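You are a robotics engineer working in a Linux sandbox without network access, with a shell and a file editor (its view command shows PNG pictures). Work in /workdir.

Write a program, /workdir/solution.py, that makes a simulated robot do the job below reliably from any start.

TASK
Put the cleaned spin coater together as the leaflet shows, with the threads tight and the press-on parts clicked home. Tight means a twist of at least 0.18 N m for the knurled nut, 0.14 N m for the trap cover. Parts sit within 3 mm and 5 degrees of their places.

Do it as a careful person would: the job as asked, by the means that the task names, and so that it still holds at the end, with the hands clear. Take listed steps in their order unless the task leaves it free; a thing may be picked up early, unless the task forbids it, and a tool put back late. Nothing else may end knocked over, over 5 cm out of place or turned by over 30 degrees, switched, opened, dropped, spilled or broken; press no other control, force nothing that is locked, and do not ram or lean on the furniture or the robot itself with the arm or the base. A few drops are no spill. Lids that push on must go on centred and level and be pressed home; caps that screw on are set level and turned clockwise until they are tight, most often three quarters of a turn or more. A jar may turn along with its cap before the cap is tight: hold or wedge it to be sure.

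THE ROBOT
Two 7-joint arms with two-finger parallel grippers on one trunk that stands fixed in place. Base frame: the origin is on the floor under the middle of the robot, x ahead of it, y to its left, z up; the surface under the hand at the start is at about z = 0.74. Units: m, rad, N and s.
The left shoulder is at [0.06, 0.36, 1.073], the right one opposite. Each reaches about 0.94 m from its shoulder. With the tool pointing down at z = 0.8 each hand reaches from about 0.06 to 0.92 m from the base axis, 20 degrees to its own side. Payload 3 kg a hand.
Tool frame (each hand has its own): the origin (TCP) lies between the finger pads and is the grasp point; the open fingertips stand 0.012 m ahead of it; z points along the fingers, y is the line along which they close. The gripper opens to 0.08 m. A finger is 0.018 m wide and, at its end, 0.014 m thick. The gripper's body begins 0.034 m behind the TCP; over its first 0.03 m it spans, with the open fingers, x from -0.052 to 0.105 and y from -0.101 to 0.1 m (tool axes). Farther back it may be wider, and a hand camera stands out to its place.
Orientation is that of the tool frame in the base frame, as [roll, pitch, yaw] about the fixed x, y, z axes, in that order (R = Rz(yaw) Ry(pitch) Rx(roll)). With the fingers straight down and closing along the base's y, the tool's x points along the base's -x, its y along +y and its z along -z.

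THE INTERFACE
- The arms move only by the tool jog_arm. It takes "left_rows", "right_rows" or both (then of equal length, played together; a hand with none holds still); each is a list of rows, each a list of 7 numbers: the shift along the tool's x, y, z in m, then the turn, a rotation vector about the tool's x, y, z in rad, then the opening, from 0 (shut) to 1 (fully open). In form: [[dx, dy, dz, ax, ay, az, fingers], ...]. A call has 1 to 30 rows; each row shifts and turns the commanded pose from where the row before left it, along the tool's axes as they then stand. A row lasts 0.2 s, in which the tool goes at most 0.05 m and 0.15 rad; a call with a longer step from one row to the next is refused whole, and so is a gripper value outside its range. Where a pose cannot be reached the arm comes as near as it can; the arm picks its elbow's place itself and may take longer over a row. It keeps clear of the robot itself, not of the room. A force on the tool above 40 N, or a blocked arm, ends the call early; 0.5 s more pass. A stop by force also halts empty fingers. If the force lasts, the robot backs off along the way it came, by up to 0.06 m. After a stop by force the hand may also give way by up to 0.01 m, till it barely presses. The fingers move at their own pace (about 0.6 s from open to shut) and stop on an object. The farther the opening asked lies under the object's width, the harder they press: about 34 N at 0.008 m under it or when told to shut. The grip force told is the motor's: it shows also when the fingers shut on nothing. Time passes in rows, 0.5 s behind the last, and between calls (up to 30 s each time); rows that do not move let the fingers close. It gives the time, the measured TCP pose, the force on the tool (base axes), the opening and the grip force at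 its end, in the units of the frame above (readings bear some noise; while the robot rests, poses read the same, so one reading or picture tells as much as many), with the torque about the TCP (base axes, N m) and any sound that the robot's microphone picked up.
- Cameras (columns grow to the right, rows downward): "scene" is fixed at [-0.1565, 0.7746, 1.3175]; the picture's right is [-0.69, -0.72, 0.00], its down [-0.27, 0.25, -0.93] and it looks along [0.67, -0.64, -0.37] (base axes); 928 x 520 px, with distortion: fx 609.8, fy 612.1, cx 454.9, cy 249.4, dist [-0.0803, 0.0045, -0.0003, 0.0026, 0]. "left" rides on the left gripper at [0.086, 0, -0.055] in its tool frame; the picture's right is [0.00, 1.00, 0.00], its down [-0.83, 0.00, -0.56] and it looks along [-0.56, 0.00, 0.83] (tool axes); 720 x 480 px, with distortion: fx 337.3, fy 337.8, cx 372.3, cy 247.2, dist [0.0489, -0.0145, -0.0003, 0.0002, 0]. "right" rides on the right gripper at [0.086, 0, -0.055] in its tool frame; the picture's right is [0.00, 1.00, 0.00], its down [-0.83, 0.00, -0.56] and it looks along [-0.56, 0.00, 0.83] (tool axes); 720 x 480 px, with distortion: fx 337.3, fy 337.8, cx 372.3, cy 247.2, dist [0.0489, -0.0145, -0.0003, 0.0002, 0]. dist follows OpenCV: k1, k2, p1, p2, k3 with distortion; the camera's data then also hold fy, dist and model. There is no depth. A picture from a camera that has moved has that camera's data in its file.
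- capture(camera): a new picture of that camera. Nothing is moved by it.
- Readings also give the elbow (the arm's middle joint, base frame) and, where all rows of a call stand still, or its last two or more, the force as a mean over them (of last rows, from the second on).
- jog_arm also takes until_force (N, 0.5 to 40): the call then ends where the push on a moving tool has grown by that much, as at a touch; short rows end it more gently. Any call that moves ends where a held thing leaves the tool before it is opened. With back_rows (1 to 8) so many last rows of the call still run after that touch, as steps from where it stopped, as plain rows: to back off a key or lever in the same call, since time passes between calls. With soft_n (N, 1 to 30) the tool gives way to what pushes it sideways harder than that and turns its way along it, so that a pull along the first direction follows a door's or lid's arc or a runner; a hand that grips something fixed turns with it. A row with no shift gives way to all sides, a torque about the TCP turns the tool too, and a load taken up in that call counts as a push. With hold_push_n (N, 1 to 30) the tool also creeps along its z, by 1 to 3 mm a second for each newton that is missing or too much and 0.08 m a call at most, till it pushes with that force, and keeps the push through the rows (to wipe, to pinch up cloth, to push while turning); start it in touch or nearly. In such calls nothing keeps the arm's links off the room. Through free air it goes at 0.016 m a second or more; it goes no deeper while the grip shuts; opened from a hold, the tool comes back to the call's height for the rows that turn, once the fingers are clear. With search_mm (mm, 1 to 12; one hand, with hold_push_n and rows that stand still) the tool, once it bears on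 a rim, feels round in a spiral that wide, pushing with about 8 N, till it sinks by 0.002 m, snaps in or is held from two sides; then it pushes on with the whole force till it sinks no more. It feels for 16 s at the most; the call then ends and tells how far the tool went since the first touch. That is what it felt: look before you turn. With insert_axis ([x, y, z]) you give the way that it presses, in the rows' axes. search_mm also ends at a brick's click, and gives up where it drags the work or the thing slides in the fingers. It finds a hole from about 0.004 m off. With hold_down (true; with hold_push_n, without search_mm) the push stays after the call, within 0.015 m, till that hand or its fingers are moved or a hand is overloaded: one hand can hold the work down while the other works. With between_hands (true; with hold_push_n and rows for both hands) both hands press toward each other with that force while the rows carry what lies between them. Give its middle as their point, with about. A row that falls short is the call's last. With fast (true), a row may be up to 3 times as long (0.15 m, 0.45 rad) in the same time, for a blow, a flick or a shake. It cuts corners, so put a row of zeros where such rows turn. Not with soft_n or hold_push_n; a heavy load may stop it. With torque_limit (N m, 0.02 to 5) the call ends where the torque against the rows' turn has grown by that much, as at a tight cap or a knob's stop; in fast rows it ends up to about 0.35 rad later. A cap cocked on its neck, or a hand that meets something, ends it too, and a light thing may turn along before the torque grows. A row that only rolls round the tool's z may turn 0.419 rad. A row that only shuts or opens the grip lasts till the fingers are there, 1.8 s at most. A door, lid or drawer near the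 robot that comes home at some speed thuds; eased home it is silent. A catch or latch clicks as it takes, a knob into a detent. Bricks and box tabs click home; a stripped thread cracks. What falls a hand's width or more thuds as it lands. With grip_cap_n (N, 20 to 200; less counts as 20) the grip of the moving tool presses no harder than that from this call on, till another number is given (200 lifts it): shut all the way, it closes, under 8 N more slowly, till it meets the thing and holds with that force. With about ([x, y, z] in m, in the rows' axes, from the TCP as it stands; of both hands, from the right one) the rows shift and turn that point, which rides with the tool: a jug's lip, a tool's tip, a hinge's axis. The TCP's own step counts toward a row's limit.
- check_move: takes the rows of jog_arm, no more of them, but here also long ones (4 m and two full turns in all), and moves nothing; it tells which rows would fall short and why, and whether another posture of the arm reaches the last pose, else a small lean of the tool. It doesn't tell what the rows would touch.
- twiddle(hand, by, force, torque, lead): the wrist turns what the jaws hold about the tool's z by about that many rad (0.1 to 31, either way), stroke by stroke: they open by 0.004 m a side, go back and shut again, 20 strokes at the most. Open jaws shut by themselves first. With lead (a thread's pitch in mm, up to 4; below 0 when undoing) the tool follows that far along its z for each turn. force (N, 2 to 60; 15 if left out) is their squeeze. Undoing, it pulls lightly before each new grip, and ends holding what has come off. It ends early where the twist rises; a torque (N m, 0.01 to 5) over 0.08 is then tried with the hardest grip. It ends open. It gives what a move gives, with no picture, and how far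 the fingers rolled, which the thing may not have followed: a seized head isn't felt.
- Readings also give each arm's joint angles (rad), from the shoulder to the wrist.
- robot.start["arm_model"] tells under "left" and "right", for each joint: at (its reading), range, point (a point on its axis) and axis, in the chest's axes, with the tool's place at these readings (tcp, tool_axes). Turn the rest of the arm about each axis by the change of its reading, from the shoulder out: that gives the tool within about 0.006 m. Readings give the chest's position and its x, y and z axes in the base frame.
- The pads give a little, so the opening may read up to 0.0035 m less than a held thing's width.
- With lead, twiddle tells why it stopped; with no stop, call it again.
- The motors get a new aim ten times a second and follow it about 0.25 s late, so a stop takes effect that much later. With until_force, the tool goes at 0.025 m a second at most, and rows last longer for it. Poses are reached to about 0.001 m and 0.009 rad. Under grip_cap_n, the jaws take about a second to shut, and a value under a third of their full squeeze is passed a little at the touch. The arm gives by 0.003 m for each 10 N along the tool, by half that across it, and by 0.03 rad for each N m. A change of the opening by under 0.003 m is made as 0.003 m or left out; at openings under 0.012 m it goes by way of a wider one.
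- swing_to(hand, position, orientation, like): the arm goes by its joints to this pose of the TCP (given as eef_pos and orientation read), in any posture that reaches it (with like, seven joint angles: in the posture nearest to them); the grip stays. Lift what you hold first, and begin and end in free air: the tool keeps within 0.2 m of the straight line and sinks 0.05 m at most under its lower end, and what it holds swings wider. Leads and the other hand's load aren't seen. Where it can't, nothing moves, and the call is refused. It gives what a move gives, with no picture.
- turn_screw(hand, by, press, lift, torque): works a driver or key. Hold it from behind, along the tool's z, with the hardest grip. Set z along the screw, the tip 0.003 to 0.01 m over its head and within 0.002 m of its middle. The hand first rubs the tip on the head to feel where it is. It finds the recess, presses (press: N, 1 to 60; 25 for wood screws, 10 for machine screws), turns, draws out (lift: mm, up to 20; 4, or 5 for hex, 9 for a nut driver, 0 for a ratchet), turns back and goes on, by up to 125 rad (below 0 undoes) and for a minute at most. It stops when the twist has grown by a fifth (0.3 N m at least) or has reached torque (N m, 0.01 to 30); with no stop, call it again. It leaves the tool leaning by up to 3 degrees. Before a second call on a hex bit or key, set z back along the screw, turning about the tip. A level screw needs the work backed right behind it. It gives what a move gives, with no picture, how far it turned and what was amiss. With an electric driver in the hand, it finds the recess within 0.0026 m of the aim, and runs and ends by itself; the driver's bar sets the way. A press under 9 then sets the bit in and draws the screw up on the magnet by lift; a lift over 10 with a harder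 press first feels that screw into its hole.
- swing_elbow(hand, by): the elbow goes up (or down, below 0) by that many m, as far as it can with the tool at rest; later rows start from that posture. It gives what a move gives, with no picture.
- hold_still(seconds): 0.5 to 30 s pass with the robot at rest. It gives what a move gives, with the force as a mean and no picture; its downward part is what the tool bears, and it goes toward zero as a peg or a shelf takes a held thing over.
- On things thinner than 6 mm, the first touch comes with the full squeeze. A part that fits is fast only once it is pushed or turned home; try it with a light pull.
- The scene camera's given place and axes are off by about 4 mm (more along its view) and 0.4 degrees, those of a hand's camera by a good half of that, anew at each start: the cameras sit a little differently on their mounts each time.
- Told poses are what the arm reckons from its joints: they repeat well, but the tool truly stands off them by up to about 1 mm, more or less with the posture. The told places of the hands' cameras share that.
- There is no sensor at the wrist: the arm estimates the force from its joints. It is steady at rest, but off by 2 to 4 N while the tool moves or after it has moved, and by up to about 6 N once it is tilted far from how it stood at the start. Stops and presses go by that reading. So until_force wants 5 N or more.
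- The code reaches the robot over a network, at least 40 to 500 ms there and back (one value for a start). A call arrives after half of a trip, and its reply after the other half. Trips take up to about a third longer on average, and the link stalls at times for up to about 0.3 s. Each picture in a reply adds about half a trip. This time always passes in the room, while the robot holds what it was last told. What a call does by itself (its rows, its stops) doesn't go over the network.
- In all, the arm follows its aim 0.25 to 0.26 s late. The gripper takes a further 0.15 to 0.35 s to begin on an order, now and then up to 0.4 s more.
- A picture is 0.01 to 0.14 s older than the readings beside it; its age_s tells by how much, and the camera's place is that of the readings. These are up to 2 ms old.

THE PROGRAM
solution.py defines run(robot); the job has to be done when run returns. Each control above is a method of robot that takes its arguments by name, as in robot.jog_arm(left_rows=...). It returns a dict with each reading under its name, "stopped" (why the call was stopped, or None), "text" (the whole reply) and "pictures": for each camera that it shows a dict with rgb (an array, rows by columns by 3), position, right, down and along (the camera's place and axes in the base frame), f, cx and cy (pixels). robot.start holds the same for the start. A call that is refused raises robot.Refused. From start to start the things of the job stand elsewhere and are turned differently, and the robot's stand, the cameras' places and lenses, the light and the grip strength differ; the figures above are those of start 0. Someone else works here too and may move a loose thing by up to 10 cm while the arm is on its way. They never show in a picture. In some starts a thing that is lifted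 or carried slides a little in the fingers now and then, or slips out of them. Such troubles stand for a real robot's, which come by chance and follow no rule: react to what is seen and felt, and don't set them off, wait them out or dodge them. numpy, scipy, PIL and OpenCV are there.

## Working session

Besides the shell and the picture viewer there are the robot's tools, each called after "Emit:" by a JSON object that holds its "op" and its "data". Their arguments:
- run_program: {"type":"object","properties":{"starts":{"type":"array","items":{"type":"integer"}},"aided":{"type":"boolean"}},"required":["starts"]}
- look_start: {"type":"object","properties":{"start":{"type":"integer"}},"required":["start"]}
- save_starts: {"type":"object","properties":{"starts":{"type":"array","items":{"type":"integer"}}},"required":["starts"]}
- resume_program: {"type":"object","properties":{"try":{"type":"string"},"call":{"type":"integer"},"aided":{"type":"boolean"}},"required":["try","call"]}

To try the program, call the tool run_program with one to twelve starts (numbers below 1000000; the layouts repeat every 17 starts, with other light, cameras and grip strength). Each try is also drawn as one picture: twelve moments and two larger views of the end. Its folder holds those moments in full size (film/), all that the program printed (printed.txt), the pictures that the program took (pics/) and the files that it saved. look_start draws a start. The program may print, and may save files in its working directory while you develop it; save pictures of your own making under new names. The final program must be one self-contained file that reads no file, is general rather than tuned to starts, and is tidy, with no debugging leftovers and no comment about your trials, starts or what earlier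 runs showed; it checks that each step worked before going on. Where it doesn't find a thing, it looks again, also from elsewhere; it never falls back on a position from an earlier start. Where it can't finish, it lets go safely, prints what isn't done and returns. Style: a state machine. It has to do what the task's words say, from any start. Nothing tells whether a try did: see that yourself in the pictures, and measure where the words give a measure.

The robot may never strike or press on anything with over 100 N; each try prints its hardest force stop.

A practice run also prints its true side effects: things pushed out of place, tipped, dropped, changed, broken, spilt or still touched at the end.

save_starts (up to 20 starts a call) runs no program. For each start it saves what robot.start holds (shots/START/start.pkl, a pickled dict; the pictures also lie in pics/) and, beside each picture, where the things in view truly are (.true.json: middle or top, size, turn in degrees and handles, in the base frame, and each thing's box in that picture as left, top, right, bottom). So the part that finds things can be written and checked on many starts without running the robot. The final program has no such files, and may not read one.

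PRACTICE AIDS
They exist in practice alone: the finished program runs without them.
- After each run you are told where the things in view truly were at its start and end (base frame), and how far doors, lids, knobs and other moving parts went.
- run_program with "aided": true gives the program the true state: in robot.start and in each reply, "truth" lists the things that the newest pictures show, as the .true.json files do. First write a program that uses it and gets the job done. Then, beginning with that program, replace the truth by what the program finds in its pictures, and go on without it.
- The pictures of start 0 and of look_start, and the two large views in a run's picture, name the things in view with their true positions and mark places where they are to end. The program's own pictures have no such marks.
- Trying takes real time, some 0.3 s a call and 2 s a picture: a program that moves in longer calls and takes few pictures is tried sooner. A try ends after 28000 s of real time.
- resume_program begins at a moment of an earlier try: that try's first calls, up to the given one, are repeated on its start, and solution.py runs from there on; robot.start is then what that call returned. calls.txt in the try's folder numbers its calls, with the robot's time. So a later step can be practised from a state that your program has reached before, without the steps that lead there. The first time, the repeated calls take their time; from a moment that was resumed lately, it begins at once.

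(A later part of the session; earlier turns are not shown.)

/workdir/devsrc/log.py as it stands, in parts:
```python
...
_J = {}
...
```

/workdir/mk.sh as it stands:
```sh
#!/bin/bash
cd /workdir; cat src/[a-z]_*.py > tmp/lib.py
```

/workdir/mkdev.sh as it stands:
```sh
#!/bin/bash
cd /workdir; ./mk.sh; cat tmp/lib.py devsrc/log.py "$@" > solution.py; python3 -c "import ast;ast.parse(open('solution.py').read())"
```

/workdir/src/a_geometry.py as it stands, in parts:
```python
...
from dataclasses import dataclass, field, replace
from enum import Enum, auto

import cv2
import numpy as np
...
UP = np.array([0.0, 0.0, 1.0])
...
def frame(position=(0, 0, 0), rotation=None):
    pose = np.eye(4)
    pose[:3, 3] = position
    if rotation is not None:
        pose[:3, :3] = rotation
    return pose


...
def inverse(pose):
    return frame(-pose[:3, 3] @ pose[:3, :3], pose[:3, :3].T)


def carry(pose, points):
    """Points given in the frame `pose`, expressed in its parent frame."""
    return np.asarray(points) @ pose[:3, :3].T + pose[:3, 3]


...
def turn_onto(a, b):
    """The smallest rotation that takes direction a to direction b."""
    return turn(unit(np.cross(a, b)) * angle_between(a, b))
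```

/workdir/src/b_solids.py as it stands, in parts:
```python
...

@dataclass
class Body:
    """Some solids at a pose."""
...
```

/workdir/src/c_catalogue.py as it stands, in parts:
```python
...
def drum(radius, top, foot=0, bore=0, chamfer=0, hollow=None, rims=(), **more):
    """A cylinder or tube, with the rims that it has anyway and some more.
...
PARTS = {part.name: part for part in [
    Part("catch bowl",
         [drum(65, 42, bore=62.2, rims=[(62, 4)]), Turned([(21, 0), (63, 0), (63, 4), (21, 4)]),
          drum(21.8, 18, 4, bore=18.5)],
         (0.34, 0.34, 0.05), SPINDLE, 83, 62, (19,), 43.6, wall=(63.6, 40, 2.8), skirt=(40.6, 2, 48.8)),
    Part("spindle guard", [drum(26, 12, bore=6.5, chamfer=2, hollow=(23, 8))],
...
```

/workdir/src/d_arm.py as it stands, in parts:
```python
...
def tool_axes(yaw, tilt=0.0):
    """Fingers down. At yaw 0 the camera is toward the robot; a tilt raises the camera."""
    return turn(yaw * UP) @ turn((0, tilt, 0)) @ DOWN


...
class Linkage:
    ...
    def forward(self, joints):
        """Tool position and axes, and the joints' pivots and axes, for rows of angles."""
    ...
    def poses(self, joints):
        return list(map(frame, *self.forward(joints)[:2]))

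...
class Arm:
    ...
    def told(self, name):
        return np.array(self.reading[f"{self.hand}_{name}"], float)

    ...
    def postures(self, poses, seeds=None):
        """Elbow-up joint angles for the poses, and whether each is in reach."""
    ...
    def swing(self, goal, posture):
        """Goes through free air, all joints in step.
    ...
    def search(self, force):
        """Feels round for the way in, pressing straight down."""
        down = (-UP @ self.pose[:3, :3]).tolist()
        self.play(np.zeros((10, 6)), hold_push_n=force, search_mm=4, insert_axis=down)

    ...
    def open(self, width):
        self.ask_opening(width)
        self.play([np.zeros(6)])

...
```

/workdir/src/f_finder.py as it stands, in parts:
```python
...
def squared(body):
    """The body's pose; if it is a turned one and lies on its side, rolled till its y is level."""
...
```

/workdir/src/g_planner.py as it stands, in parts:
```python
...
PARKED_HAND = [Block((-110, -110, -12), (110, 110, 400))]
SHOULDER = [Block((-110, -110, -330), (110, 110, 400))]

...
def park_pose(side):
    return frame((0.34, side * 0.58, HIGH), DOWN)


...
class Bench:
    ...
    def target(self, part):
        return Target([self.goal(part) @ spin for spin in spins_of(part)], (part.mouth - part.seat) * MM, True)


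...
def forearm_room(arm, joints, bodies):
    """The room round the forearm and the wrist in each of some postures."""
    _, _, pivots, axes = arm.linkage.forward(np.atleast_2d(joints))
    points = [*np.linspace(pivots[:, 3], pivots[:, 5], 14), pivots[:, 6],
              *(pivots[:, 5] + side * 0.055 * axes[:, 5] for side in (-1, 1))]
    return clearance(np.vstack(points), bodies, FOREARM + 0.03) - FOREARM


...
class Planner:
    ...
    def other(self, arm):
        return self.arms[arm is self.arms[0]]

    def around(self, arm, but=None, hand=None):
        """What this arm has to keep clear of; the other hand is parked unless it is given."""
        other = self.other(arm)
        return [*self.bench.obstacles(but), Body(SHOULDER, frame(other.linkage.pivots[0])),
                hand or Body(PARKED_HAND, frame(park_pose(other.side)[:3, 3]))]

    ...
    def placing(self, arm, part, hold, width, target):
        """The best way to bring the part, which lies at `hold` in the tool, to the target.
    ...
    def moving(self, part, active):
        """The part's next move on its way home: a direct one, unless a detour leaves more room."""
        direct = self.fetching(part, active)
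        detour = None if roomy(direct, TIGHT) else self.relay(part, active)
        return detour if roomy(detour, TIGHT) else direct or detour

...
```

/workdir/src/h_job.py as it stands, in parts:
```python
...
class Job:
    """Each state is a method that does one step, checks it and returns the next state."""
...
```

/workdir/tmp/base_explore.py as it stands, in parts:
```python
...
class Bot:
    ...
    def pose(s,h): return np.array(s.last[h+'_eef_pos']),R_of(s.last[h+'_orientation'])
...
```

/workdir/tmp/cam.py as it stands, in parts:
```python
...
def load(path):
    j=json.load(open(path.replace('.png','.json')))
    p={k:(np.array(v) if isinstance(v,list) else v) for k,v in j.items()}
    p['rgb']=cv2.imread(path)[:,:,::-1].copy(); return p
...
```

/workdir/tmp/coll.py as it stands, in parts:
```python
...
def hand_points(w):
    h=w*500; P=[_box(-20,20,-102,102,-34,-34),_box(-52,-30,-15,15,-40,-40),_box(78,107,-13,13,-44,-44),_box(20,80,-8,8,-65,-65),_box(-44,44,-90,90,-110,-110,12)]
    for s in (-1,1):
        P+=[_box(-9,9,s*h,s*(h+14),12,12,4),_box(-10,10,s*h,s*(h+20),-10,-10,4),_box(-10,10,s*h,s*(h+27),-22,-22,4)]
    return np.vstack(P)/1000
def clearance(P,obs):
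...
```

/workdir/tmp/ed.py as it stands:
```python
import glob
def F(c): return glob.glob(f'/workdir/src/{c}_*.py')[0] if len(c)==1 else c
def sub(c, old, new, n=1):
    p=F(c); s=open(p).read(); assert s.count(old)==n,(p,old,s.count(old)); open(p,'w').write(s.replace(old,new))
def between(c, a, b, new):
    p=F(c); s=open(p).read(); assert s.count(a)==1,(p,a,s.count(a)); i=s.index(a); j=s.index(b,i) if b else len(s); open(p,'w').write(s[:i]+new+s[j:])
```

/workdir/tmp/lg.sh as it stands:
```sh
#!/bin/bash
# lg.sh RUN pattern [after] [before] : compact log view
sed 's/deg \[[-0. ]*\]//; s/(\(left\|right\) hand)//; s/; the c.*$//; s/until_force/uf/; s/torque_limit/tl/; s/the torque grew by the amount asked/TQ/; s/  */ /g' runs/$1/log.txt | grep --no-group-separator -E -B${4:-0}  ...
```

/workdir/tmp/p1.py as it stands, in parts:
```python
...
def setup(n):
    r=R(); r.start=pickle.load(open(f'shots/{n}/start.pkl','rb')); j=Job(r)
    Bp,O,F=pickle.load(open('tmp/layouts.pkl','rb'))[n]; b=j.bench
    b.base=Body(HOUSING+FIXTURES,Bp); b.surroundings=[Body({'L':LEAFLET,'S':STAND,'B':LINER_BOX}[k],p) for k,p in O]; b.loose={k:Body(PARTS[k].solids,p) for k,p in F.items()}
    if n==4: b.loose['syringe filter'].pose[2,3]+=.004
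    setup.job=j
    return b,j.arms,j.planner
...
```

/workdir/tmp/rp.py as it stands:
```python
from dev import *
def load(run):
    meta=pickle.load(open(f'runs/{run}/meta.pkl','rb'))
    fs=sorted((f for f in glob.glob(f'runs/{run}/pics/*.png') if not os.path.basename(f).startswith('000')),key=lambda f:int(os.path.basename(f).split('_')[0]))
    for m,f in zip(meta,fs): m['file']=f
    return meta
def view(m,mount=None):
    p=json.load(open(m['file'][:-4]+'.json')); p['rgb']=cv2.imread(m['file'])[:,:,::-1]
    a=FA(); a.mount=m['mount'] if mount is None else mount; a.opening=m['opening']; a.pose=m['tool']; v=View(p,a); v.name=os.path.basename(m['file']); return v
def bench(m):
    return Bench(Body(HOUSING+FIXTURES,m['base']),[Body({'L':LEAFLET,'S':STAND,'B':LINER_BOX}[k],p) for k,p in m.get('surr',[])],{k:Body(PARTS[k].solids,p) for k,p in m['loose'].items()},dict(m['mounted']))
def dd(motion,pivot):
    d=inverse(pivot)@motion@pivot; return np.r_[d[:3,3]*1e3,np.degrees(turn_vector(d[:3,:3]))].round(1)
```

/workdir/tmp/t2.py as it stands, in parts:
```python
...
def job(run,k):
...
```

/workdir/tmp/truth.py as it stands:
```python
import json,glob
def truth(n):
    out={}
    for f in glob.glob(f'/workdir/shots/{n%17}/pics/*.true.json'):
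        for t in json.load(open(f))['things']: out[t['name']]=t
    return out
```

View /workdir/runs/032_start145/film.png

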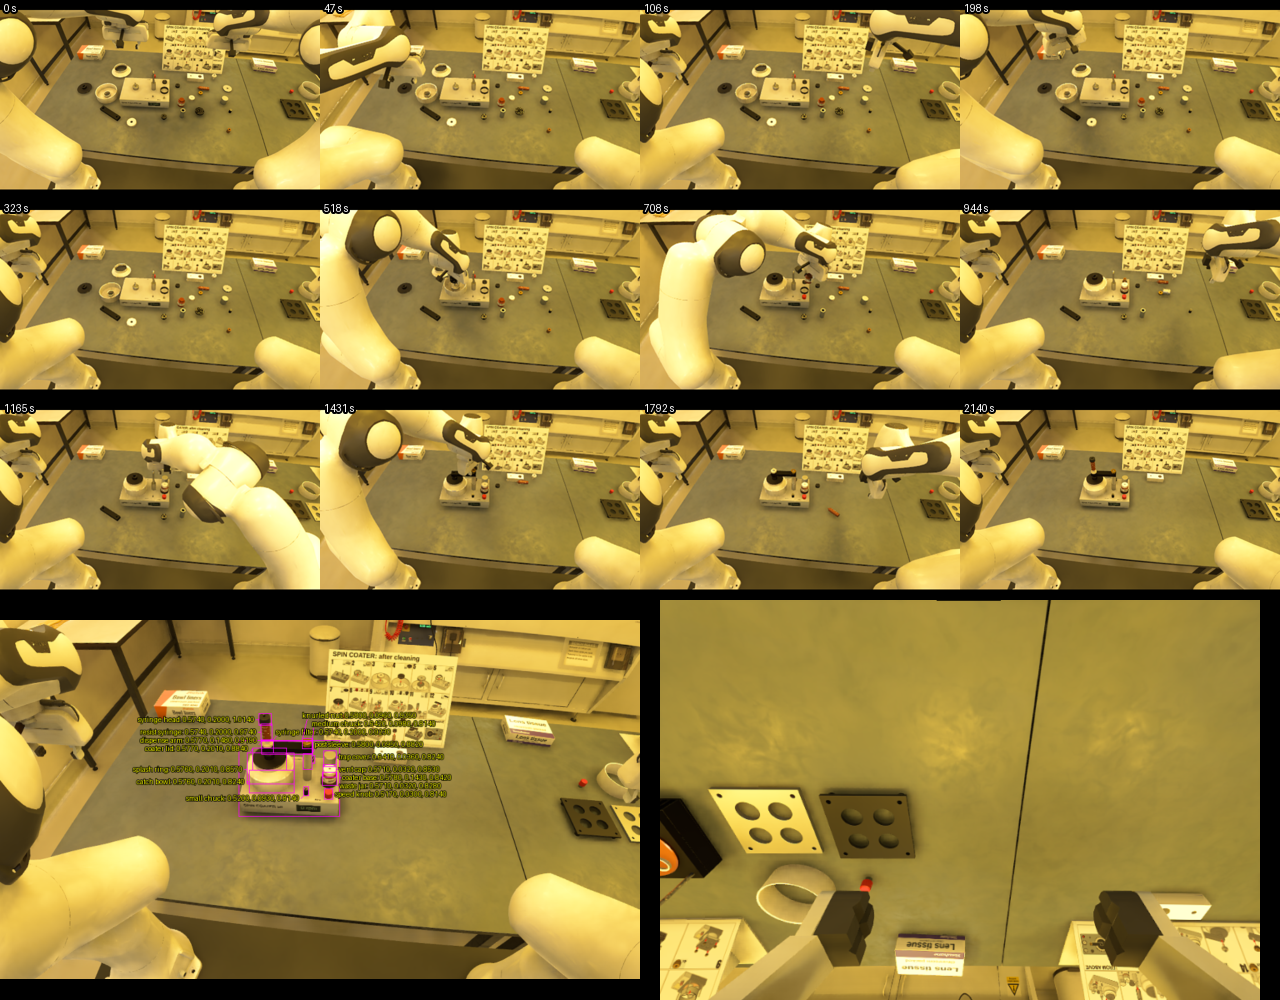

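```bash
cd /workdir && cat tmp/res.py && grep "MOVE ERR" runs/032_start145/log.txt | head -1 | cut -c1-700; grep -c "MOVE ERR" runs/03[012]*/log.txt; grep -h "MOVE ERR" runs/03[012]*/log.txt runs/028*/log.txt | cut -c1-90 | sort -k3 -n -r | head -40
```

```text
# res.py RUN 'regex of state line' [nth] [steps] [extra dev files...] -> builds solution.py that resumes there; prints the call
import sys,re,pickle,base64,subprocess
run,pat=sys.argv[1:3]; nth=int(sys.argv[3]); steps=int(sys.argv[4])
line=[l for l in open(f'runs/{run}/log.txt') if re.match(pat,l)][nth]
call,pic=map(int,re.search(r'call=(\d+) pic=(\d+)',line).groups())
M=pickle.load(open(f'runs/{run}/meta.pkl','rb')); m=M[min(pic,len(M)-1)]
st=pickle.load(open('shots/0/start.pkl','rb'))
S=dict(m=m,mounts={x['hand']:x['mount'] for x in M[:pic+1]},state=line.split()[0],steps=steps,start={k:st[k] for k in('arm_model','chest position','chest axes')})
m['truth']=None
open('tmp/res_dev.py','w').write('''
import base64 as _b64
def run(robot):
    S = _pickle.loads(_b64.b64decode(%r)); m = S['m']
    for k, v in S['start'].items(): robot.start.setdefault(k, v)
    j = Job(robot); b = j.bench; j.calibrated = True; j.surveys = 1
    b.base = Body(HOUSING + FIXTURES, m['base']); b.surroundings = [Body({'L': LEAFLET, 'S': STAND, 'B': LINER_BOX}[k], p) for k, p in m['surr']]
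    b.loose = {k: Body(PARTS[k].solids, p) for k, p in m['loose'].items()}; b.mounted = dict(m['mounted'])
    j.steps = [p for p in j.steps if p.name not in b.mounted][:S['steps']]; j.part = j.steps[0]
    for a in j.arms:
        a.mount = S['mounts'][a.hand]; a.asked = min(a.opening, .08)
        if not j.is_parked(a): j.arm = a
    j.run(State[S['state']])
'''%base64.b64encode(pickle.dumps(S)))
subprocess.run(['./mkdev.sh','tmp/res_dev.py',*sys.argv[5:]]); print(line)
    MOVE ERR 151.2 mm 943 mrad swing [ 0.   0.2 -0.   2.3 -0.1  0.8 -0.5] clock: 270.0 left_eef_pos: [0.5674, 0.3623, 0.9102] left_orientation: [3.135, -0.133, 2.597] left_ft_force: [2.2, -1.6, -0.3] left_torque: [0.2, 0.35, 0.0] left_opening: 0.0 left_gripper_force: 24.0 left_joint angles: [0.017, 0.171, -0.005, 2.283, -0.099, 0.801, -0.459] left_elbow: [0.195, 0.3579, 1.3702] right_eef_pos: [0.3401, -0.581, 1.0791] right_orientation: [3.141, -0.003, 3.135] right_ft_fo
runs/030_start104/log.txt:0
runs/030_start107/log.txt:0
runs/030_start108/log.txt:1
runs/030_start109/log.txt:2
runs/030_start113/log.txt:0
runs/030_start115/log.txt:1
runs/030_start117/log.txt:0
runs/030_start118/log.txt:0
runs/031_start120/log.txt:1
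runs/031_start121/log.txt:0
runs/031_start124/log.txt:1
runs/031_start126/log.txt:1
runs/031_start128/log.txt:1
runs/031_start130/log.txt:0
runs/031_start131/log.txt:1
runs/031_start133/log.txt:3
runs/032_start136/log.txt:0
runs/032_start139/log.txt:4
runs/032_start140/log.txt:0
runs/032_start142/log.txt:0
runs/032_start145/log.txt:6
runs/032_start146/log.txt:0
runs/032_start148/log.txt:0
runs/032_start151/log.txt:1
    MOVE ERR 185.7 mm 539 mrad swing [ 0.6  0.3  0.2  2.2  0.   0.4 -1.8] clock: 1798.0 le
    MOVE ERR 151.2 mm 943 mrad swing [ 0.   0.2 -0.   2.3 -0.1  0.8 -0.5] clock: 270.0 lef
    MOVE ERR 150.6 mm 0 mrad move [ 0.2  0.2  0.1  1.7 -0.   1.2 -1.3] clock: 2533.5 left_
    MOVE ERR 128.8 mm 169 mrad swing [ 0.   0.6  0.   1.9  0.   0.7 -0.4] clock: 398.2 lef
    MOVE ERR 117.0 mm 639 mrad swing [-0.2  0.5 -0.   2.1 -0.1  0.7 -0.3] clock: 1515.4 le
    MOVE ERR 96.4 mm 51 mrad swing [ 0.4  0.9 -0.   1.1 -0.2  1.5 -0.5] clock: 1585.4 left
    MOVE ERR 93.9 mm 450 mrad swing [ 0.3  0.4  0.   2.   0.   0.7 -1. ] clock: 1184.9 lef
    MOVE ERR 34.8 mm 118 mrad move [ 1.3  0.7 -0.2  1.1 -1.4  1.5 -1.4] clock: 1864.6 left
    MOVE ERR 34.3 mm 118 mrad move [ 1.3  0.7 -0.2  1.1 -1.4  1.5 -1.4] clock: 1867.5 left
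    MOVE ERR 33.0 mm 88 mrad move [ 1.3  0.7 -0.2  1.  -1.4  1.5 -1.4] clock: 1645.9 left_
    MOVE ERR 29.3 mm 76 mrad move [ 1.3  0.7 -0.2  1.  -1.4  1.5 -1.4] clock: 2282.7 left_
    MOVE ERR 27.9 mm 48 mrad swing [-0.1  0.4 -0.   2.1 -0.   0.6 -0.3] clock: 927.1 left_
    MOVE ERR 8.6 mm 0 mrad move [ 1.3  0.7 -0.2  1.  -1.4  1.5 -1.4] clock: 1650.6 left_ee
    MOVE ERR 8.6 mm 0 mrad move [ 1.3  0.7 -0.2  1.  -1.4  1.5 -1.4] clock: 1648.2 left_ee
    MOVE ERR 7.0 mm 0 mrad move [ 0.4  0.   0.1  2.3 -0.1  0.7 -2.1] 
    MOVE ERR 6.9 mm 8 mrad move [ 0.3  0.5  0.   1.9 -0.   0.8  0.6] 
    MOVE ERR 6.1 mm 10 mrad move [ 0.4  0.3 -0.   2.1 -0.   0.8  1. ] 
    MOVE ERR 5.8 mm 3 mrad move [-0.1  0.3  0.   2.4 -0.   0.5 -0.4] 
    MOVE ERR 5.8 mm 3 mrad move [ 0.4  0.4  0.   2.3 -0.   0.5 -0.5] 
    MOVE ERR 5.6 mm 5 mrad move [0.5 0.4 0.  2.  0.1 0.9 0.2] 
    MOVE ERR 5.1 mm 0 mrad move [ 0.3  0.5  0.   1.9 -0.   0.8  0.6] 
    MOVE ERR 4.6 mm 37 mrad swing [ 0.4  0.2 -0.   2.2 -0.1  0.8 -1.3] 
    MOVE ERR 4.6 mm 0 mrad move [ 0.7  0.9  0.1  1.1 -0.1  1.2 -1.4] 
    MOVE ERR 4.1 mm 5 mrad move [ 0.3  0.6  0.   1.9 -0.   0.6  0.6] 
    MOVE ERR 4.0 mm 5 mrad move [ 0.2  0.9 -0.   1.3  0.   0.9  0.5] 
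    MOVE ERR 3.8 mm 9 mrad move [ 0.6  0.1  0.   2.4 -0.   0.7 -0.3] 
    MOVE ERR 3.8 mm 4 mrad move [ 0.3  0.6  0.   1.9 -0.   0.7  0.6] 
    MOVE ERR 3.7 mm 4 mrad move [ 0.3  0.6  0.   1.9 -0.   0.7  0.6] 
    MOVE ERR 3.4 mm 3 mrad move [ 0.4  0.3  0.   2.2 -0.   0.7 -0.1] 
    MOVE ERR 3.3 mm 1 mrad move [ 0.3  0.5  0.   1.9 -0.   0.8  0.6] 
```

```bash
cd /workdir && cat > devsrc/x5.py <<'EOF'

def run(robot):
    import base64
    for k, v in _pickle.loads(base64.b64decode(_ST)).items(): robot.start.setdefault(k, v)
    j = Job(robot); _J['j'] = j; _J['state'] = 'x'
    L, R = j.arms; R.asked = 0.0
    np.set_printoptions(precision=3)
    print('R', R.pose[:3, 3], R.pose[:3, 2], R.told('joint angles'), 'elbows', L.told('elbow'), R.told('elbow'), 'Lq', L.told('joint angles'))
    here = R.pose
    def probe(tag):
        for d in ((0, 0, -.06), (0, 0, .06), (0, .06, 0), (-.06, 0, 0), (-.1, 0, 0), (0, .12, 0), (0.06, 0, 0)):
            r = robot.check_move(right_rows=[[*map(float, np.array(d) @ here[:3, :3]), 0, 0, 0, 0]])
            print(tag, d, r['text'][:260])
    probe('park')
    for p in ((0.2, 0.7, 1.08), (0.1, 0.76, 1.0)):
        g = frame(p, tool_axes(0.6)); (q,), ok = L.postures([g]); L.swing(g, q); print(L.pose[:3, 3], L.told('elbow'), L.told('joint angles'))
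        probe(str(p))
EOF
python3 - <<'EOF'
import pickle,base64
st=pickle.load(open('shots/0/start.pkl','rb'))
open('tmp/st_dev.py','w').write('\n_ST=%r\n'%base64.b64encode(pickle.dumps({k:st[k] for k in('arm_model','chest position','chest axes')})))
EOF
./mkdev.sh tmp/st_dev.py devsrc/x5.py
```

```text
(no output)
```

Emit:
{"op": "resume_program", "data": {"try": "032_start145", "call": 928}}

```text
start 145: the program ran to its end; ended at 1656 s after 23 calls; force stops 0; side effects: sc syringe is still touched; picture: runs/033_start145/film.png
truly, at the start (base frame, m): coater base middle [0.578, 0.143, 0.842], turned -87.0 degrees; catch bowl middle [0.555, 0.381, 0.761], turned -90.0 degrees; spindle guard middle [0.377, 0.192, 0.746], turned -5.0 degrees; fragment adapter middle [0.688, -0.367, 0.745], turned -125.0 degrees; splash ring middle [0.781, 0.348, 0.759], turned -104.0 degrees; coater lid middle [0.594, 0.547, 0.753], turned -77.0 degrees; post sleeve middle [0.449, -0.076, 0.769], turned -3.0 degrees; dispense arm middle [0.422, 0.325, 0.748], turned 62.0 degrees; syringe filter middle [0.774, -0.287, 0.762], turned -78.0 degrees; bronze element middle [0.376, -0.32, 0.752], turned 34.0 degrees; waste jar middle [0.531, -0.07, 0.765], turned -52.0 degrees; medium chuck middle [0.425, 0.022, 0.751], turned -135.0 degrees; small chuck middle [0.506, -0.352, 0.751], turned -126.0 degrees; large chuck middle [0.481, -0.173, 0.751], turned 30.0 degrees; knurled nut middle [0.626, -0.189, 0.748], turned -175.0 degrees; resist syringe middle [0.669, -0.209, 0.751], turned 87.0 degrees
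truly, at the end (base frame, m): coater base middle [0.578, 0.143, 0.842], turned -87.0 degrees; catch bowl middle [0.576, 0.201, 0.824], turned -3.0 degrees; splash ring middle [0.576, 0.201, 0.857], turned -100.0 degrees; coater lid middle [0.577, 0.201, 0.884], turned -114.0 degrees; post sleeve middle [0.58, 0.095, 0.882], turned 62.0 degrees; dispense arm middle [0.577, 0.148, 0.919], turned -87.0 degrees; syringe filter middle [0.574, 0.2, 0.927], turned -10.0 degrees; waste jar middle [0.571, 0.032, 0.828], turned -50.0 degrees; medium chuck middle [0.642, 0.098, 0.814], turned -45.0 degrees; small chuck middle [0.52, 0.093, 0.814], turned -103.0 degrees; knurled nut middle [0.58, 0.096, 0.935], turned 147.0 degrees; resist syringe middle [0.517, 0.265, 1.239], turned -117.0 degrees; syringe head middle [0.678, -0.047, 0.751], turned 13.0 degrees; vent cap middle [0.571, 0.032, 0.853], turned -173.0 degrees; speed knob middle [0.517, 0.03, 0.814], turned 14.0 degrees
posture reaches the last pose from here; it does with the tool turned by [0.017, 0.0, 0.262] rad about the base axes)
park (0, 0.06, 0) right hand would fall short: row 1 (row 1: the arm would meet the other arm; short by 0.06 m and 0.0 rad; no clear posture reaches the last pose from here; it does with the tool turned by [0.035, -0.017, 0.524] rad about the base axes)
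park (-0.06, 0, 0) right hand would fall short: row 1 (row 1: the arm would meet the other arm; short by 0.059 m and 0.0 rad; another posture of the arm reaches the last pose)
park (-0.1, 0, 0) right hand would fall short: row 1 (row 1: the arm would meet the other arm; short by 0.098 m and 0.0 rad; another posture of the arm reaches the last pose)
park (0, 0.12, 0) right hand would fall short: row 1 (row 1: the arm would meet the other arm; short by 0.12 m and 0.0 rad; no clear posture reaches the last pose from here)
park (0.06, 0, 0) every row is in reach
[0.2  0.7  1.08] [0.015 0.269 1.384] [-1.141 -0.571 -0.035  2.601 -0.026  1.11  -0.559]
(0.2, 0.7, 1.08) (0, 0, -0.06) every row is in reach
(0.2, 0.7, 1.08) (0, 0, 0.06) every row is in reach
(0.2, 0.7, 1.08) (0, 0.06, 0) right hand would fall short: row 1 (row 1: the arm is stretched; short by 0.021 m and 0.0 rad; no clear posture reaches the last pose from here; it does with the tool turned by [0.035, -0.017, 0.524] rad about the base axes)
(0.2, 0.7, 1.08) (-0.06, 0, 0) every row is in reach
(0.2, 0.7, 1.08) (-0.1, 0, 0) every row is in reach
(0.2, 0.7, 1.08) (0, 0.12, 0) right hand would fall short: row 1 (row 1: the arm is stretched; short by 0.081 m and 0.0 rad; no clear posture reaches the last pose from here)
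(0.2, 0.7, 1.08) (0.06, 0, 0) every row is in reach
[0.1   0.76  1.001] [0.052 0.332 1.398] [-1.422 -0.344 -0.049  2.634 -0.024  0.852 -0.852]
(0.1, 0.76, 1.0) (0, 0, -0.06) every row is in reach
(0.1, 0.76, 1.0) (0, 0, 0.06) every row is in reach
(0.1, 0.76, 1.0) (0, 0.06, 0) right hand would fall short: row 1 (row 1: the arm is stretched; short by 0.021 m and 0.0 rad; no clear posture reaches the last pose from here; it does with the tool turned by [0.035, -0.017, 0.524] rad about the base axes)
(0.1, 0.76, 1.0) (-0.06, 0, 0) every row is in reach
(0.1, 0.76, 1.0) (-0.1, 0, 0) every row is in reach
(0.1, 0.76, 1.0) (0, 0.12, 0) right hand would fall short: row 1 (row 1: the arm is stretched; short by 0.081 m and 0.0 rad; no clear posture reaches the last pose from here)
(0.1, 0.76, 1.0) (0.06, 0, 0) every row is in reach
```

```bash
cd /workdir && head -4 runs/033_start145/printed.txt | cut -c1-400; cat > tmp/u7.py <<'EOF'
from t2 import *
import re
np.set_printoptions(precision=3,suppress=True)
j,M=job('032_start145',184); L,R=j.arms
l=open('runs/033_start145/printed.txt').read().split('park')[0]
v=[np.array(x.split(),float) for x in re.findall(r'\[([^\]]*)\]',l)]
qR,qL=v[2],v[5]
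pR=R.linkage.forward(qR[None]); pL=L.linkage.forward(qL[None])
print(pR[2][0],pR[0],pR[3][0]); print(pL[2][0],pL[0],pL[3][0])
def chain(p): 
    P=np.vstack([p[2][0],p[0]]); return [np.linspace(P[i],P[i+1],30) for i in range(7)]
for i,a in enumerate(chain(pR)): print(i,[round(float(np.linalg.norm(a[:,None]-b[None],axis=2).min()),3) for b in chain(pL)])
print(forearm_room(R,qR,j.planner.around(R,'resist syringe')))
EOF
python3 tmp/u7.py
```

```text
R [0.515 0.266 1.26 ] [ 0.934 -0.351 -0.062] [ 1.328  0.709 -0.211  1.019 -1.379  1.497 -1.421] elbows [-0.029  0.291  1.379] [ 0.141 -0.105  1.26 ] Lq [-0.663 -0.609 -0.002  2.628 -0.002  1.124 -0.668]
park (0, 0, -0.06) every row is in reach
park (0, 0, 0.06) right hand would fall short: row 1 (row 1: the arm would meet the other arm; short by 0.06 m and 0.0 rad; no clear posture reaches the last pose from here; it does with the tool turned by [0.017, 0.0, 0.262] rad about the base axes)
park (0, 0.06, 0) right hand would fall short: row 1 (row 1: the arm would meet the other arm; short by 0.06 m and 0.0 rad; no clear posture reaches the last pose from here; it does with the tool turned by [0.035, -0.017, 0.524] rad about the base axes)
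[[ 0.06  -0.36   1.073]
 [ 0.06  -0.36   1.073]
 [ 0.109 -0.16   1.313]
 [ 0.141 -0.105  1.26 ]
 [ 0.292  0.257  1.286]
 [ 0.292  0.257  1.286]
 [ 0.421  0.301  1.267]] [[0.515 0.266 1.26 ]] [[ 0.     0.     1.   ]
 [-0.971  0.24   0.   ]
 [ 0.156  0.632  0.759]
 [-0.911  0.389 -0.136]
 [ 0.407  0.902 -0.144]
 [-0.108 -0.109 -0.988]
 [ 0.935 -0.35  -0.063]]
[[ 0.06   0.36   1.073]
 [ 0.06   0.36   1.073]
 [-0.083  0.249  1.332]
 [-0.029  0.29   1.379]
 [ 0.271  0.526  1.287]
 [ 0.271  0.526  1.287]
 [ 0.34   0.58   1.18 ]] [[0.34 0.58 1.08]] [[ 0.     0.    -1.   ]
 [-0.616  0.788  0.   ]
 [ 0.451  0.352 -0.82 ]
 [-0.617  0.787 -0.001]
 [-0.709 -0.556  0.433]
 [-0.616  0.787  0.001]
 [ 0.002  0.     1.   ]]
0 [0.72, 0.674, 0.677, 0.725, 0.936, 0.936, 0.981]
1 [0.575, 0.452, 0.452, 0.476, 0.706, 0.706, 0.787]
2 [0.508, 0.423, 0.425, 0.447, 0.645, 0.645, 0.718]
3 [0.331, 0.308, 0.325, 0.228, 0.27, 0.27, 0.344]
4 [0.331, 0.314, 0.336, 0.228, 0.27, 0.27, 0.344]
5 [0.331, 0.314, 0.336, 0.228, 0.262, 0.262, 0.303]
6 [0.414, 0.414, 0.465, 0.271, 0.271, 0.271, 0.303]
0.03
```

```bash
cd /workdir && cd tmp && cat > e.py <<'EOF'
from ed import *
sub('a','from enum import Enum, auto\n','from enum import Enum, auto\nfrom functools import cache\n')
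sub('g','''SHOULDER = [Block''','''PARKED_FOREARM = [drum(175, 400)]
SHOULDER = [Block''')
sub('g','''@dataclass
class Target:''','''@cache
def parked_forearm(arm):
    """The space that the robot keeps free round the forearm of a parked arm."""
    joints, _ = arm.postures([park_pose(arm.side)])
    elbow, _, wrist = arm.linkage.forward(joints)[2][0, 3:6]
    return Body(PARKED_FOREARM, frame(elbow, turn_onto(UP, wrist - elbow)))


@dataclass
class Target:''')
sub('g','''Body(SHOULDER, frame(other.linkage.pivots[0])),
''','''Body(SHOULDER, frame(other.linkage.pivots[0])), parked_forearm(other),
''')
EOF
python3 e.py && cd .. && ./mkdev.sh && cat > tmp/u8.py <<'EOF'
from t2 import *
np.set_printoptions(precision=3,suppress=True)
for k in (181,209):
    j,M=job('032_start145',k); pl=j.planner; part=PARTS['resist syringe']; t=time.time()
    p=pl.moving(part,j.arm); print(p.arm.hand,p.pick.room,p.target and p.target.final,time.time()-t)
    if p.target:
        hold=inverse(p.pick.poses[0])@squared(j.bench.loose[part.name]); w=pl.placing(p.arm,part,hold,p.width,p.target); print(hold[:3,3],w.room,w.posture,w.poses[:,:3,3],w.poses[0][:3,2])
EOF
python3 tmp/u8.py; python3 - <<'EOF'
import pickle,glob
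L=pickle.load(open('tmp/layouts.pkl','rb')); print(sorted(L))
for n,run in ((9,'032_start145'),(10,'032_start146')):
    M=pickle.load(open(f'runs/{run}/meta.pkl','rb')); m=[m for m in M if m['state']=='approach'][0]
    print(len(m['loose'])); L[n]=(m['base'],m['surr'],m['loose'])
pickle.dump(L,open('tmp/layouts.pkl','wb'))
EOF
(timeout 560 python3 tmp/p1.py 0 1 2 3 4 5 6 7 8 > tmp/pa.out 2>&1 &); timeout 560 python3 tmp/p1.py 9 10 11 12 13 14 15 16; sleep 20; cat tmp/pa.out
```

```text
right 0.007 None 11.16576361656189
right 0.007 True 1.5329813957214355
[-0.045  0.     0.003] 0.007 [ 1.527  0.474 -0.406  1.899 -1.939  1.017 -0.638] [[0.57  0.202 0.982]
 [0.57  0.202 1.045]
 [0.526 0.192 0.982]
 [0.459 0.238 1.045]] [0.975 0.221 0.   ]
[0, 1, 2, 3, 4, 5, 6, 7, 8, 10, 11, 12, 13, 14, 15, 16]
19
19
9 40s over0 nut:L[0.5]
10 88s over0 nut:L[0.5] syri:HAND syri:L-25<51s>
11 39s over0 nut:R[0.7]
12 104s over0 nut:L[0.5] syri:HAND syri:L<72s>
13 32s over0
14 34s over0 nut:L[0.5]
15 101s over0 syri:HAND syri:R<68s>
16 28s over0 nut:L[0.5]
0 79s over0 chucm:SHOVEr[ -5 100]/80<30s> arm:SHOVEl[-40  -2]/80<16s> arm->[0.38 0.  ] nut:R[0.5]
1 42s over0
2 38s over0
3 86s over174 bowl:SHOVEr[-155   41]/46<2s> lid:SHOVEr[-20 -77]/80<6s> jar->[ 0.4  -0.22] cap->[ 0.4  -0.22] cove:L+15[0.8] cove->[ 0.4  -0.22] cove:R[0.8] chucs->[ 0.4  -0.22] chucm->[ 0.4  -0.22] slee:L+45 nut:R-15[0.5]
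4 48s over0
5 27s over0
6 38s over0 jar:L+45 cove:L+35 chucm->[ 0.4  -0.08] nut:L[0.5]
7 36s over0
8 26s over0
```

```bash
cd /workdir && tmp/lg.sh 032_start146 "^(APPROACH|OFFER|BRING) resist syringe" 3 1 | grep -v fit | cut -c1-160; cat > tmp/u9.py <<'EOF'
from t2 import *
import glob,os
# closest approach to the parked forearm in past runs, at every picture
b,arms,pl=p1.setup(3); A={a.hand:a for a in arms}; out=[]
import re
for d in sorted(glob.glob('runs/02[3-9]_*')+glob.glob('runs/03*')):
    if not os.path.exists(d+'/log.txt'): continue
    hand=None
    for l in open(d+'/log.txt'):
        if l.startswith('    plan'): hand=l.split()[1]
        if l.startswith('TAKE'): hand='left' if hand=='right' else 'right'
        if l.startswith('    room') and hand:
            q=np.array(re.search(r'q \[([^\]]*)',l).group(1).split(),float); a=A[hand]; body=parked_forearm(pl.other(a))
            r=min(forearm_room(a,q,[body]),clearance(carry(a.linkage.poses(q[None])[0],hand_points(.03)),[body]))
            if r<.0299: out.append((round(r*1e3),d[5:],hand,list(q)))
for o in sorted(out): print(o[:3],np.array(o[3]))
EOF
python3 tmp/u9.py
```

```text
 plan right tilt -25 room 7.0 resist syringe final None q [ 0.2 0.5 0.1 2.1 0.4 0.9 -2.5] cpu 55
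APPROACH resist syringe t=1038 call=673 pic=122
GRASP resist syringe t=1082 call=682 pic=123
 play {'uf': 8.0} 6 F [-0.2 1. 1.3] Mz 0.06 op 31.7 
 hold [13.3 0.6 -0.4] op 20.5 gf 43.4
OFFER resist syringe t=1089 call=688 pic=125
 hold [-0. 0. 45.] op 22.1 gf 43.6
BRING resist syringe t=1128 call=713 pic=130
(-15, '023_start99', 'right') [ 1.4  0.9 -0.3  1.1 -1.4  1.4 -1.1]
(16, '025_start9', 'right') [ 1.4  0.9 -0.3  1.2 -1.4  1.4 -1.1]
(16, '031_start128', 'right') [ 1.4  0.9 -0.3  1.2 -1.4  1.4 -1.1]
(16, '032_start145', 'right') [ 1.4  0.9 -0.3  1.2 -1.4  1.4 -1.1]
(16, '032_start145', 'right') [ 1.4  0.9 -0.3  1.2 -1.4  1.4 -1.1]
(20, '028_start106', 'right') [ 1.3  1.  -0.2  1.  -1.3  1.6 -1.1]
(20, '028_start106', 'right') [ 1.3  1.  -0.2  1.  -1.3  1.6 -1.1]
(20, '032_start140', 'right') [ 1.3  1.  -0.2  1.  -1.3  1.6 -1.1]
(20, '032_start140', 'right') [ 1.3  1.  -0.2  1.  -1.3  1.6 -1.1]
(24, '023_start96', 'right') [ 1.4  1.  -0.3  1.1 -1.4  1.5 -1.1]
(24, '023_start96', 'right') [ 1.4  1.  -0.3  1.1 -1.4  1.5 -1.1]
(24, '030_start113', 'right') [ 1.4  1.  -0.3  1.1 -1.4  1.5 -1.1]
```

```bash
cd /workdir && python3 tmp/res.py 032_start145 'CHOOSE resist syringe t=1813' 0 2
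```

```text
CHOOSE resist syringe t=1813 call=1027 pic=208
```

Emit:
{"op": "resume_program", "data": {"try": "032_start145", "call": 1027}}

```text
start 145: the program ran to its end; ended at 1965 s after 74 calls; force stops 0; side effects: none; picture: runs/034_start145/film.png
truly, at the start (base frame, m): coater base middle [0.578, 0.143, 0.842], turned -87.0 degrees; catch bowl middle [0.555, 0.381, 0.761], turned -90.0 degrees; spindle guard middle [0.377, 0.192, 0.746], turned -5.0 degrees; fragment adapter middle [0.688, -0.367, 0.745], turned -125.0 degrees; splash ring middle [0.781, 0.348, 0.759], turned -104.0 degrees; coater lid middle [0.594, 0.547, 0.753], turned -77.0 degrees; post sleeve middle [0.449, -0.076, 0.769], turned -3.0 degrees; dispense arm middle [0.422, 0.325, 0.748], turned 62.0 degrees; syringe filter middle [0.774, -0.287, 0.762], turned -78.0 degrees; bronze element middle [0.376, -0.32, 0.752], turned 34.0 degrees; waste jar middle [0.531, -0.07, 0.765], turned -52.0 degrees; medium chuck middle [0.425, 0.022, 0.751], turned -135.0 degrees; small chuck middle [0.506, -0.352, 0.751], turned -126.0 degrees; large chuck middle [0.481, -0.173, 0.751], turned 30.0 degrees; knurled nut middle [0.626, -0.189, 0.748], turned -175.0 degrees; resist syringe middle [0.669, -0.209, 0.751], turned 87.0 degrees
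truly, at the end (base frame, m): coater base middle [0.578, 0.143, 0.842], turned -87.0 degrees; catch bowl middle [0.576, 0.201, 0.824], turned -3.0 degrees; splash ring middle [0.576, 0.201, 0.857], turned -100.0 degrees; coater lid middle [0.577, 0.201, 0.884], turned -114.0 degrees; post sleeve middle [0.58, 0.095, 0.882], turned 62.0 degrees; dispense arm middle [0.577, 0.148, 0.919], turned -87.0 degrees; syringe filter middle [0.574, 0.201, 0.923], turned 2.0 degrees; waste jar middle [0.571, 0.032, 0.828], turned -50.0 degrees; medium chuck middle [0.642, 0.098, 0.814], turned -45.0 degrees; small chuck middle [0.52, 0.093, 0.814], turned -103.0 degrees; knurled nut middle [0.58, 0.096, 0.935], turned 148.0 degrees; resist syringe middle [0.574, 0.201, 0.974], turned -91.0 degrees; syringe head middle [0.574, 0.201, 1.015], turned 16.0 degrees; trap cover middle [0.641, 0.036, 0.824], turned 1.0 degrees; vent cap middle [0.571, 0.032, 0.853], turned -173.0 degrees; speed knob middle [0.517, 0.03, 0.814], turned 14.0 degrees
The spin coater is put together.
```

```bash
cd /workdir && tmp/lg.sh 034_start145 "." | grep -v " press" | head -50; tmp/lg.sh 032_start145 "^INSERT syringe filter" 22 6;  tmp/lg.sh 032_start136 "NOTE" 14 10 | grep -v fit
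```

```text
CHOOSE resist syringe t=1840 call=0 pic=0
 plan right tilt 0 room 7.0 resist syringe final True q [ 0.5 0.3 -0. 2.5 -0. 0.4 -0.4] cpu 1
APPROACH resist syringe t=1840 call=0 pic=0
 fit refit d [ 1.8 -0.2 0. ] deg [0. 0. 0.1] sup 0.58 n 338
GRASP resist syringe t=1845 call=3 pic=1
 play {'uf': 8.0} 6 F [0.1 1.2 1.4] Mz 0.14 op 31.4 
 fit refit d [-0.1 -0.1 0.2] deg [0. 0. 0.1] sup 0.55 n 630
 fit refit d [1.3 1. 0. ] sup 0.55 n 163
 hold [-46.3 -0.2 2. ] op 20.5 gf 31.0
BRING resist syringe t=1853 call=9 pic=3
 fit has_slid d [0. 0.1 0.3] sup 0.46 n 159
 fit has_slid d [-0.5 0.4 1.4] sup 0.60 n 167
 fit has_slid d [2.1 0.2 0. ] sup 0.55 n 165
 fit has_slid d [-0.6 0.5 1.5] deg [ 0. -1.1 0. ] sup 0.60 n 171
 room 7.0 q [ 1.5 0.5 -0.4 1.9 -2. 1. -0.6] planned [ 1.5 0.5 -0.4 1.9 -1.9 1. -0.6]
BRING resist syringe t=1862 call=15 pic=4
 fit has_slid d [-0. 0.5 -0.1] sup 0.66 n 171
 fit has_slid d [-0. 0.4 -0.1] sup 0.65 n 168
 fit has_slid d [-0.1 0.4 -0.1] sup 0.65 n 168
 fit has_slid d [-0.3 0.5 0.1] deg [-0. -1.1 -0. ] sup 0.64 n 174
 fit refit_base d [-0.8 -0.8 -0. ] sup 0.54 n 701
 fit refit d [ 4.7 -3.8 0. ] sup 0.78 n 43
 room 7.0 q [ 1.5 0.5 -0.4 1.9 -1.9 1. -0.6] planned [ 1.5 0.5 -0.4 1.9 -1.9 1. -0.6]
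INSERT resist syringe t=1866 call=18 pic=5
 play {'uf': 8} 7 foot 207.9 off [1.3 0.2] F [ 1.5 -1.7 0.6] Mz 0.30 op 20.5 row 4 : TOUCH; the 
 play {'hold_push_n': 10, 'search_mm': 4} 10 foot 197.3 off [-3.4 4.3] F [ 0.2 -1.6 2.5] Mz 0.20 op 20.5 row 10 : it sank and bears again, or is held from two sides
 play {'uf': 14} 3 foot 197.1 off [-3.1 4.3] F [-1.2 -2.7 11.1] Mz 0.20 op 20.5 
 play {} 1 foot 195.9 off [-2.9 4. ] F [-1.5 -4.2 19.6] Mz 0.22 op 20.5 snap 
 straighten [-2. 0.1] -> [-2. 0.1]
RELEASE resist syringe t=1892 call=29 pic=5
INSPECT resist syringe t=1895 call=31 pic=5
 fit refit_base d [0.5 0.2 0.1] sup 0.38 n 467
 fit refit d [-0.3 -1.5 0. ] sup 0.68 n 321
 mounted resist syringe [-0.3 -0.7 -0.1] 
CHOOSE resist syringe t=1895 call=32 pic=6
 plan left tilt 8 room 7.0 syringe head final True q [ 0.6 1.1 -0. 1. -0. 1.2 -0.1] cpu 2
APPROACH syringe head t=1895 call=32 pic=6
 fit refit d [-0.7 0.6 0. ] sup 0.71 n 137
GRASP syringe head t=1924 call=46 pic=7
 play {'uf': 8.0} 6 F [2.2 0.3 2. ] Mz 0.09 op 39.3 
 fit refit d [ 0. -0.2 -0.2] sup 0.68 n 274
 fit refit d [-0.2 -0.4 0. ] sup 0.64 n 90
 hold [-2.3 -0.7 14.5] op 28.1 gf 31.4
BRING syringe head t=1932 call=52 pic=9
 fit has_slid d [-0. 0.2 0.4] sup 0.72 n 89
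 fit has_slid d [-0.1 0.1 0.6] deg [-0. -0.1 -0. ] sup 0.72 n 89
 fit has_slid d [0.6 0.1 0.2] sup 0.72 n 89
 fit has_slid d [-0.1 0.1 0.7] deg [-0. -0.5 -0. ] sup 0.72 n 89
 fit refit_base d [0. 0.8 0.1] deg [0. 0. 0.1] sup 0.68 n 2003
 fit refit d [-0.7 0.1 0. ] sup 0.62 n 309
 fit has_slid d [-0. 0.5 -0. ] sup 0.52 n 142
 fit has_slid d [-0.2 0.5 0. ] sup 0.52 n 142
 fit has_slid d [-0. 0.5 -0. ] deg [-0. 0.2 -0. ] sup 0.51 n 142
 fit refit_base d [-0.3 0.1 0.2] deg [0. 0. 0.3] sup 0.66 n 411
 fit refit d [0.9 0.2 0. ] deg [ 0. 0. -1.6] sup 0.65 n 105
 room 5.4 q [ 0.8 0.8 0. 1. -0. 1.4 -0.8] planned [ 0.8 0.8 0. 1. -0. 1.4 -0.8]
INSERT syringe filter t=1558 call=889 pic=178
 play {'uf': 8} 15 foot 181.0 off [0.2 0.3] F [ 2. 2.1 -1.3] Mz 0.12 op 28.7 row 7 : TOUCH; the 
 play {'hold_push_n': 10, 'search_mm': 4} 10 foot 176.6 off [ 0.1 -2. ] F [ 1.1 2.6 -0.8] Mz 0.06 op 28.7 row 10 : it sank and bears again, or is held from two sides
 play {'uf': 14} 9 foot 172.4 off [ 1.2 -1.6] F [0.8 1.7 0.2] Mz 0.11 op 28.7 row 7 : TOUCH; the 
 play {'hold_push_n': 10, 'search_mm': 4} 10 foot 170.9 off [2.1 0.9] F [-0.1 0.6 -1.1] Mz 0.02 op 28.7 row 10 : it sank and bears again, or is held from two sides
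 play {'uf': 14} 7 foot 170.2 off [2.1 0.7] F [ 0.2 0.7 -1.9] Mz 0.10 op 28.7 row 5 : TOUCH; the 
 play {'hold_push_n': 10, 'search_mm': 4} 10 foot 169.5 off [ 1.1 -0.4] F [-1.1 1.2 -1.4] Mz 0.04 op 28.7 row 10 : it sank and bears again, or is held from two sides
 play {'uf': 14} 7 foot 164.4 off [2.4 0.7] F [-0.8 2.5 -1.7] Mz 0.10 op 28.7 row 7 : TOUCH; the 
 play {'uf': 15} 7 foot 164.5 off [-0.3 -0. ] F [ 8.8 7. -3. ] Mz 0.04 op 28.7 
 play {'uf': 15} 3 foot 164.6 off [-1.9 -0. ] F [ 4.4 7.4 -2.4] Mz 0.04 op 28.7 
 play {'uf': 15} 2 foot 164.8 off [-2.2 -0.4] F [ 2.6 6.8 -2.1] Mz 0.07 op 28.7 
 straighten [0.1 4.7] -> [ 0.9 -0.2]
RELEASE syringe filter t=1601 call=905 pic=178
INSPECT syringe filter t=1604 call=907 pic=178
 fit refit_base d [-0.1 -0.1 0.2] deg [ 0. 0. -0.3] sup 0.68 n 340
 fit refit d [-1.7 2.6 0. ] sup 0.64 n 156
 mounted syringe filter [-1.8 -1.6 -0.2] 
CHOOSE syringe filter t=1604 call=908 pic=179
 plan right tilt 0 room 7.0 resist syringe final True q [ 0.2 0.7 0. 1.7 -0. 0.7 -1.4] cpu 1
APPROACH resist syringe t=1604 call=908 pic=179
 fit refit d [-0. 0.1 0. ] deg [0. 0. 0.3] sup 0.49 n 336
 fit refit d [-0. -2.4 0. ] deg [0. 0. 0.2] sup 0.51 n 349
CHOOSE resist syringe t=1612 call=912 pic=180
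 plan right tilt -8 room 3.7 medium chuck final True q [ 0.4 1. -0. 1.2 -0. 0.8 0.2] cpu 3
APPROACH medium chuck t=848 call=590 pic=118
GRASP medium chuck t=861 call=593 pic=119
 play {'uf': 8.0} 6 F [0.4 0.9 2.7] Mz -0.14 op 42.1 
 hold [ 3.4 -0.9 22.5] op 30.4 gf 45.3
BRING medium chuck t=867 call=599 pic=121
 !!NOTE medium chuck bring there is no way to put it in as it is held
RECOVER medium chuck t=867 call=599 pic=121
BRING medium chuck t=868 call=600 pic=121
 room 7.0 q [ 0.8 0.3 0. 2.4 0. 0.2 -0.1] planned [ 0.8 0.3 0. 2.4 0. 0.2 -0.1]
INSERT medium chuck t=876 call=605 pic=122
 play {'uf': 8.0} 4 foot 0.1 off [-299. -47.7] F [-1.1 -0.6 2.1] Mz 0.01 op 30.4 row 3 : TOUCH; the 
RELEASE medium chuck t=881 call=609 pic=122
INSPECT medium chuck t=884 call=611 pic=122
 mounted small chuck [-0.5 0.9 -0.4] 
SURVEY medium chuck t=884 call=611 pic=122
```

```bash
cd /workdir && cat > tmp/u10.py <<'EOF'
from dev import *
import glob,re,os
n=0
for d in sorted(glob.glob('runs/02[3-9]_*')+glob.glob('runs/03*')):
    if not os.path.exists(d+'/log.txt'): continue
    T=open(d+'/log.txt').read()
    for m in re.finditer(r'^INSERT (.*?) t=.*?\n((?: .*\n)*)(\w+)',T,re.M):
        part=PARTS[m.group(1)]; feet=re.findall(r"'until_force': (?:8|14)\} \d+ foot ([-\d.]+)",m.group(2))
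        if feet:
            n+=1
            if float(feet[-1])>part.rests+1.7 or len(feet)>2: print(d[5:],part.name,feet,part.rests,m.group(3))
print(n)
EOF
python3 tmp/u10.py
```

```text
023_start85 syringe filter ['162.6', '161.8', '159.3'] 161.2 RELEASE
023_start88 syringe filter ['179.5', '162.7', '162.1'] 161.2 RELEASE
023_start91 speed knob ['76.4', '66.9', '66.8', '66.7'] 65.8 RECOVER
023_start91 speed knob ['76.4', '67.1', '67.1', '66.7'] 65.8 RECOVER
023_start91 speed knob ['76.3', '67.1', '66.8', '67.0'] 65.8 RECOVER
023_start91 speed knob ['75.5', '66.5', '64.1', '64.1'] 65.8 RECOVER
023_start91 waste jar ['65.9', '66.2', '66.0'] 62.8 RELEASE
023_start96 syringe filter ['171.8', '161.9', '161.0'] 161.2 RELEASE
023_start99 speed knob ['65.5', '61.6', '61.6', '61.9'] 65.8 RECOVER
025_start1 small chuck ['84.9', '82.1', '66.4'] 63 RELEASE
025_start13 catch bowl ['63.8', '63.8', '63.7'] 62 RELEASE
025_start16 post sleeve ['160.4', '158.9', '113.3'] 113 RELEASE
025_start4 vent cap ['119.7', '109.6', '107.8'] 105.7 RELEASE
025_start4 post sleeve ['115.1', '115.0', '114.9'] 113 RELEASE
028_start102 syringe filter ['184.8', '161.8', '161.3'] 161.2 RELEASE
028_start103 post sleeve ['186.8', '115.4', '115.1'] 113 RELEASE
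028_start105 syringe filter ['180.0', '163.6', '163.3'] 161.2 RELEASE
030_start108 speed knob ['76.6', '67.8', '67.8'] 65.8 RELEASE
030_start108 syringe filter ['186.4', '176.3', '173.4', '169.6'] 161.2 RECOVER
030_start108 syringe filter ['181.2', '174.1', '166.4', '158.3'] 161.2 RELEASE
030_start109 dispense arm ['176.1', '176.0', '174.9'] 171 RELEASE
030_start109 syringe filter ['169.1', '162.5', '158.9'] 161.2 RELEASE
030_start113 dispense arm ['174.2', '174.0', '170.6'] 171 RELEASE
030_start113 syringe filter ['185.8', '161.0', '158.1'] 161.2 RELEASE
030_start113 syringe filter ['163.1', '163.0', '162.0'] 161.2 RELEASE
030_start115 post sleeve ['115.6', '115.5', '115.7'] 113 RELEASE
030_start118 syringe filter ['181.7', '175.7', '161.3'] 161.2 RELEASE
031_start126 post sleeve ['115.6', '115.3', '114.4'] 113 RELEASE
031_start126 syringe filter ['182.0', '175.7', '161.0'] 161.2 RELEASE
031_start131 medium chuck ['82.2', '74.3', '67.1', '64.0'] 63 RELEASE
031_start131 medium chuck ['73.0', '69.7', '67.8', '67.6', '67.7'] 63 RECOVER
031_start131 medium chuck ['72.3', '68.8', '68.6', '68.3', '68.0'] 63 RECOVER
031_start133 splash ring ['110.7', '103.7', '95.5'] 97.8 RELEASE
031_start133 splash ring ['103.8', '100.2', '96.2'] 97.8 RELEASE
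031_start133 lid ['140.5', '134.4', '133.3', '128.7'] 131 RELEASE
031_start133 small chuck ['65.2', '65.0', '64.8'] 63 RELEASE
032_start136 dispense arm ['186.5', '177.2', '176.0', '175.6'] 171 RELEASE
032_start139 syringe filter ['186.8', '175.9', '172.7', '161.6'] 161.2 RELEASE
032_start145 syringe filter ['181.0', '172.4', '170.2', '164.4'] 161.2 RELEASE
032_start146 syringe filter ['180.8', '169.3', '162.2'] 161.2 RELEASE
820
```

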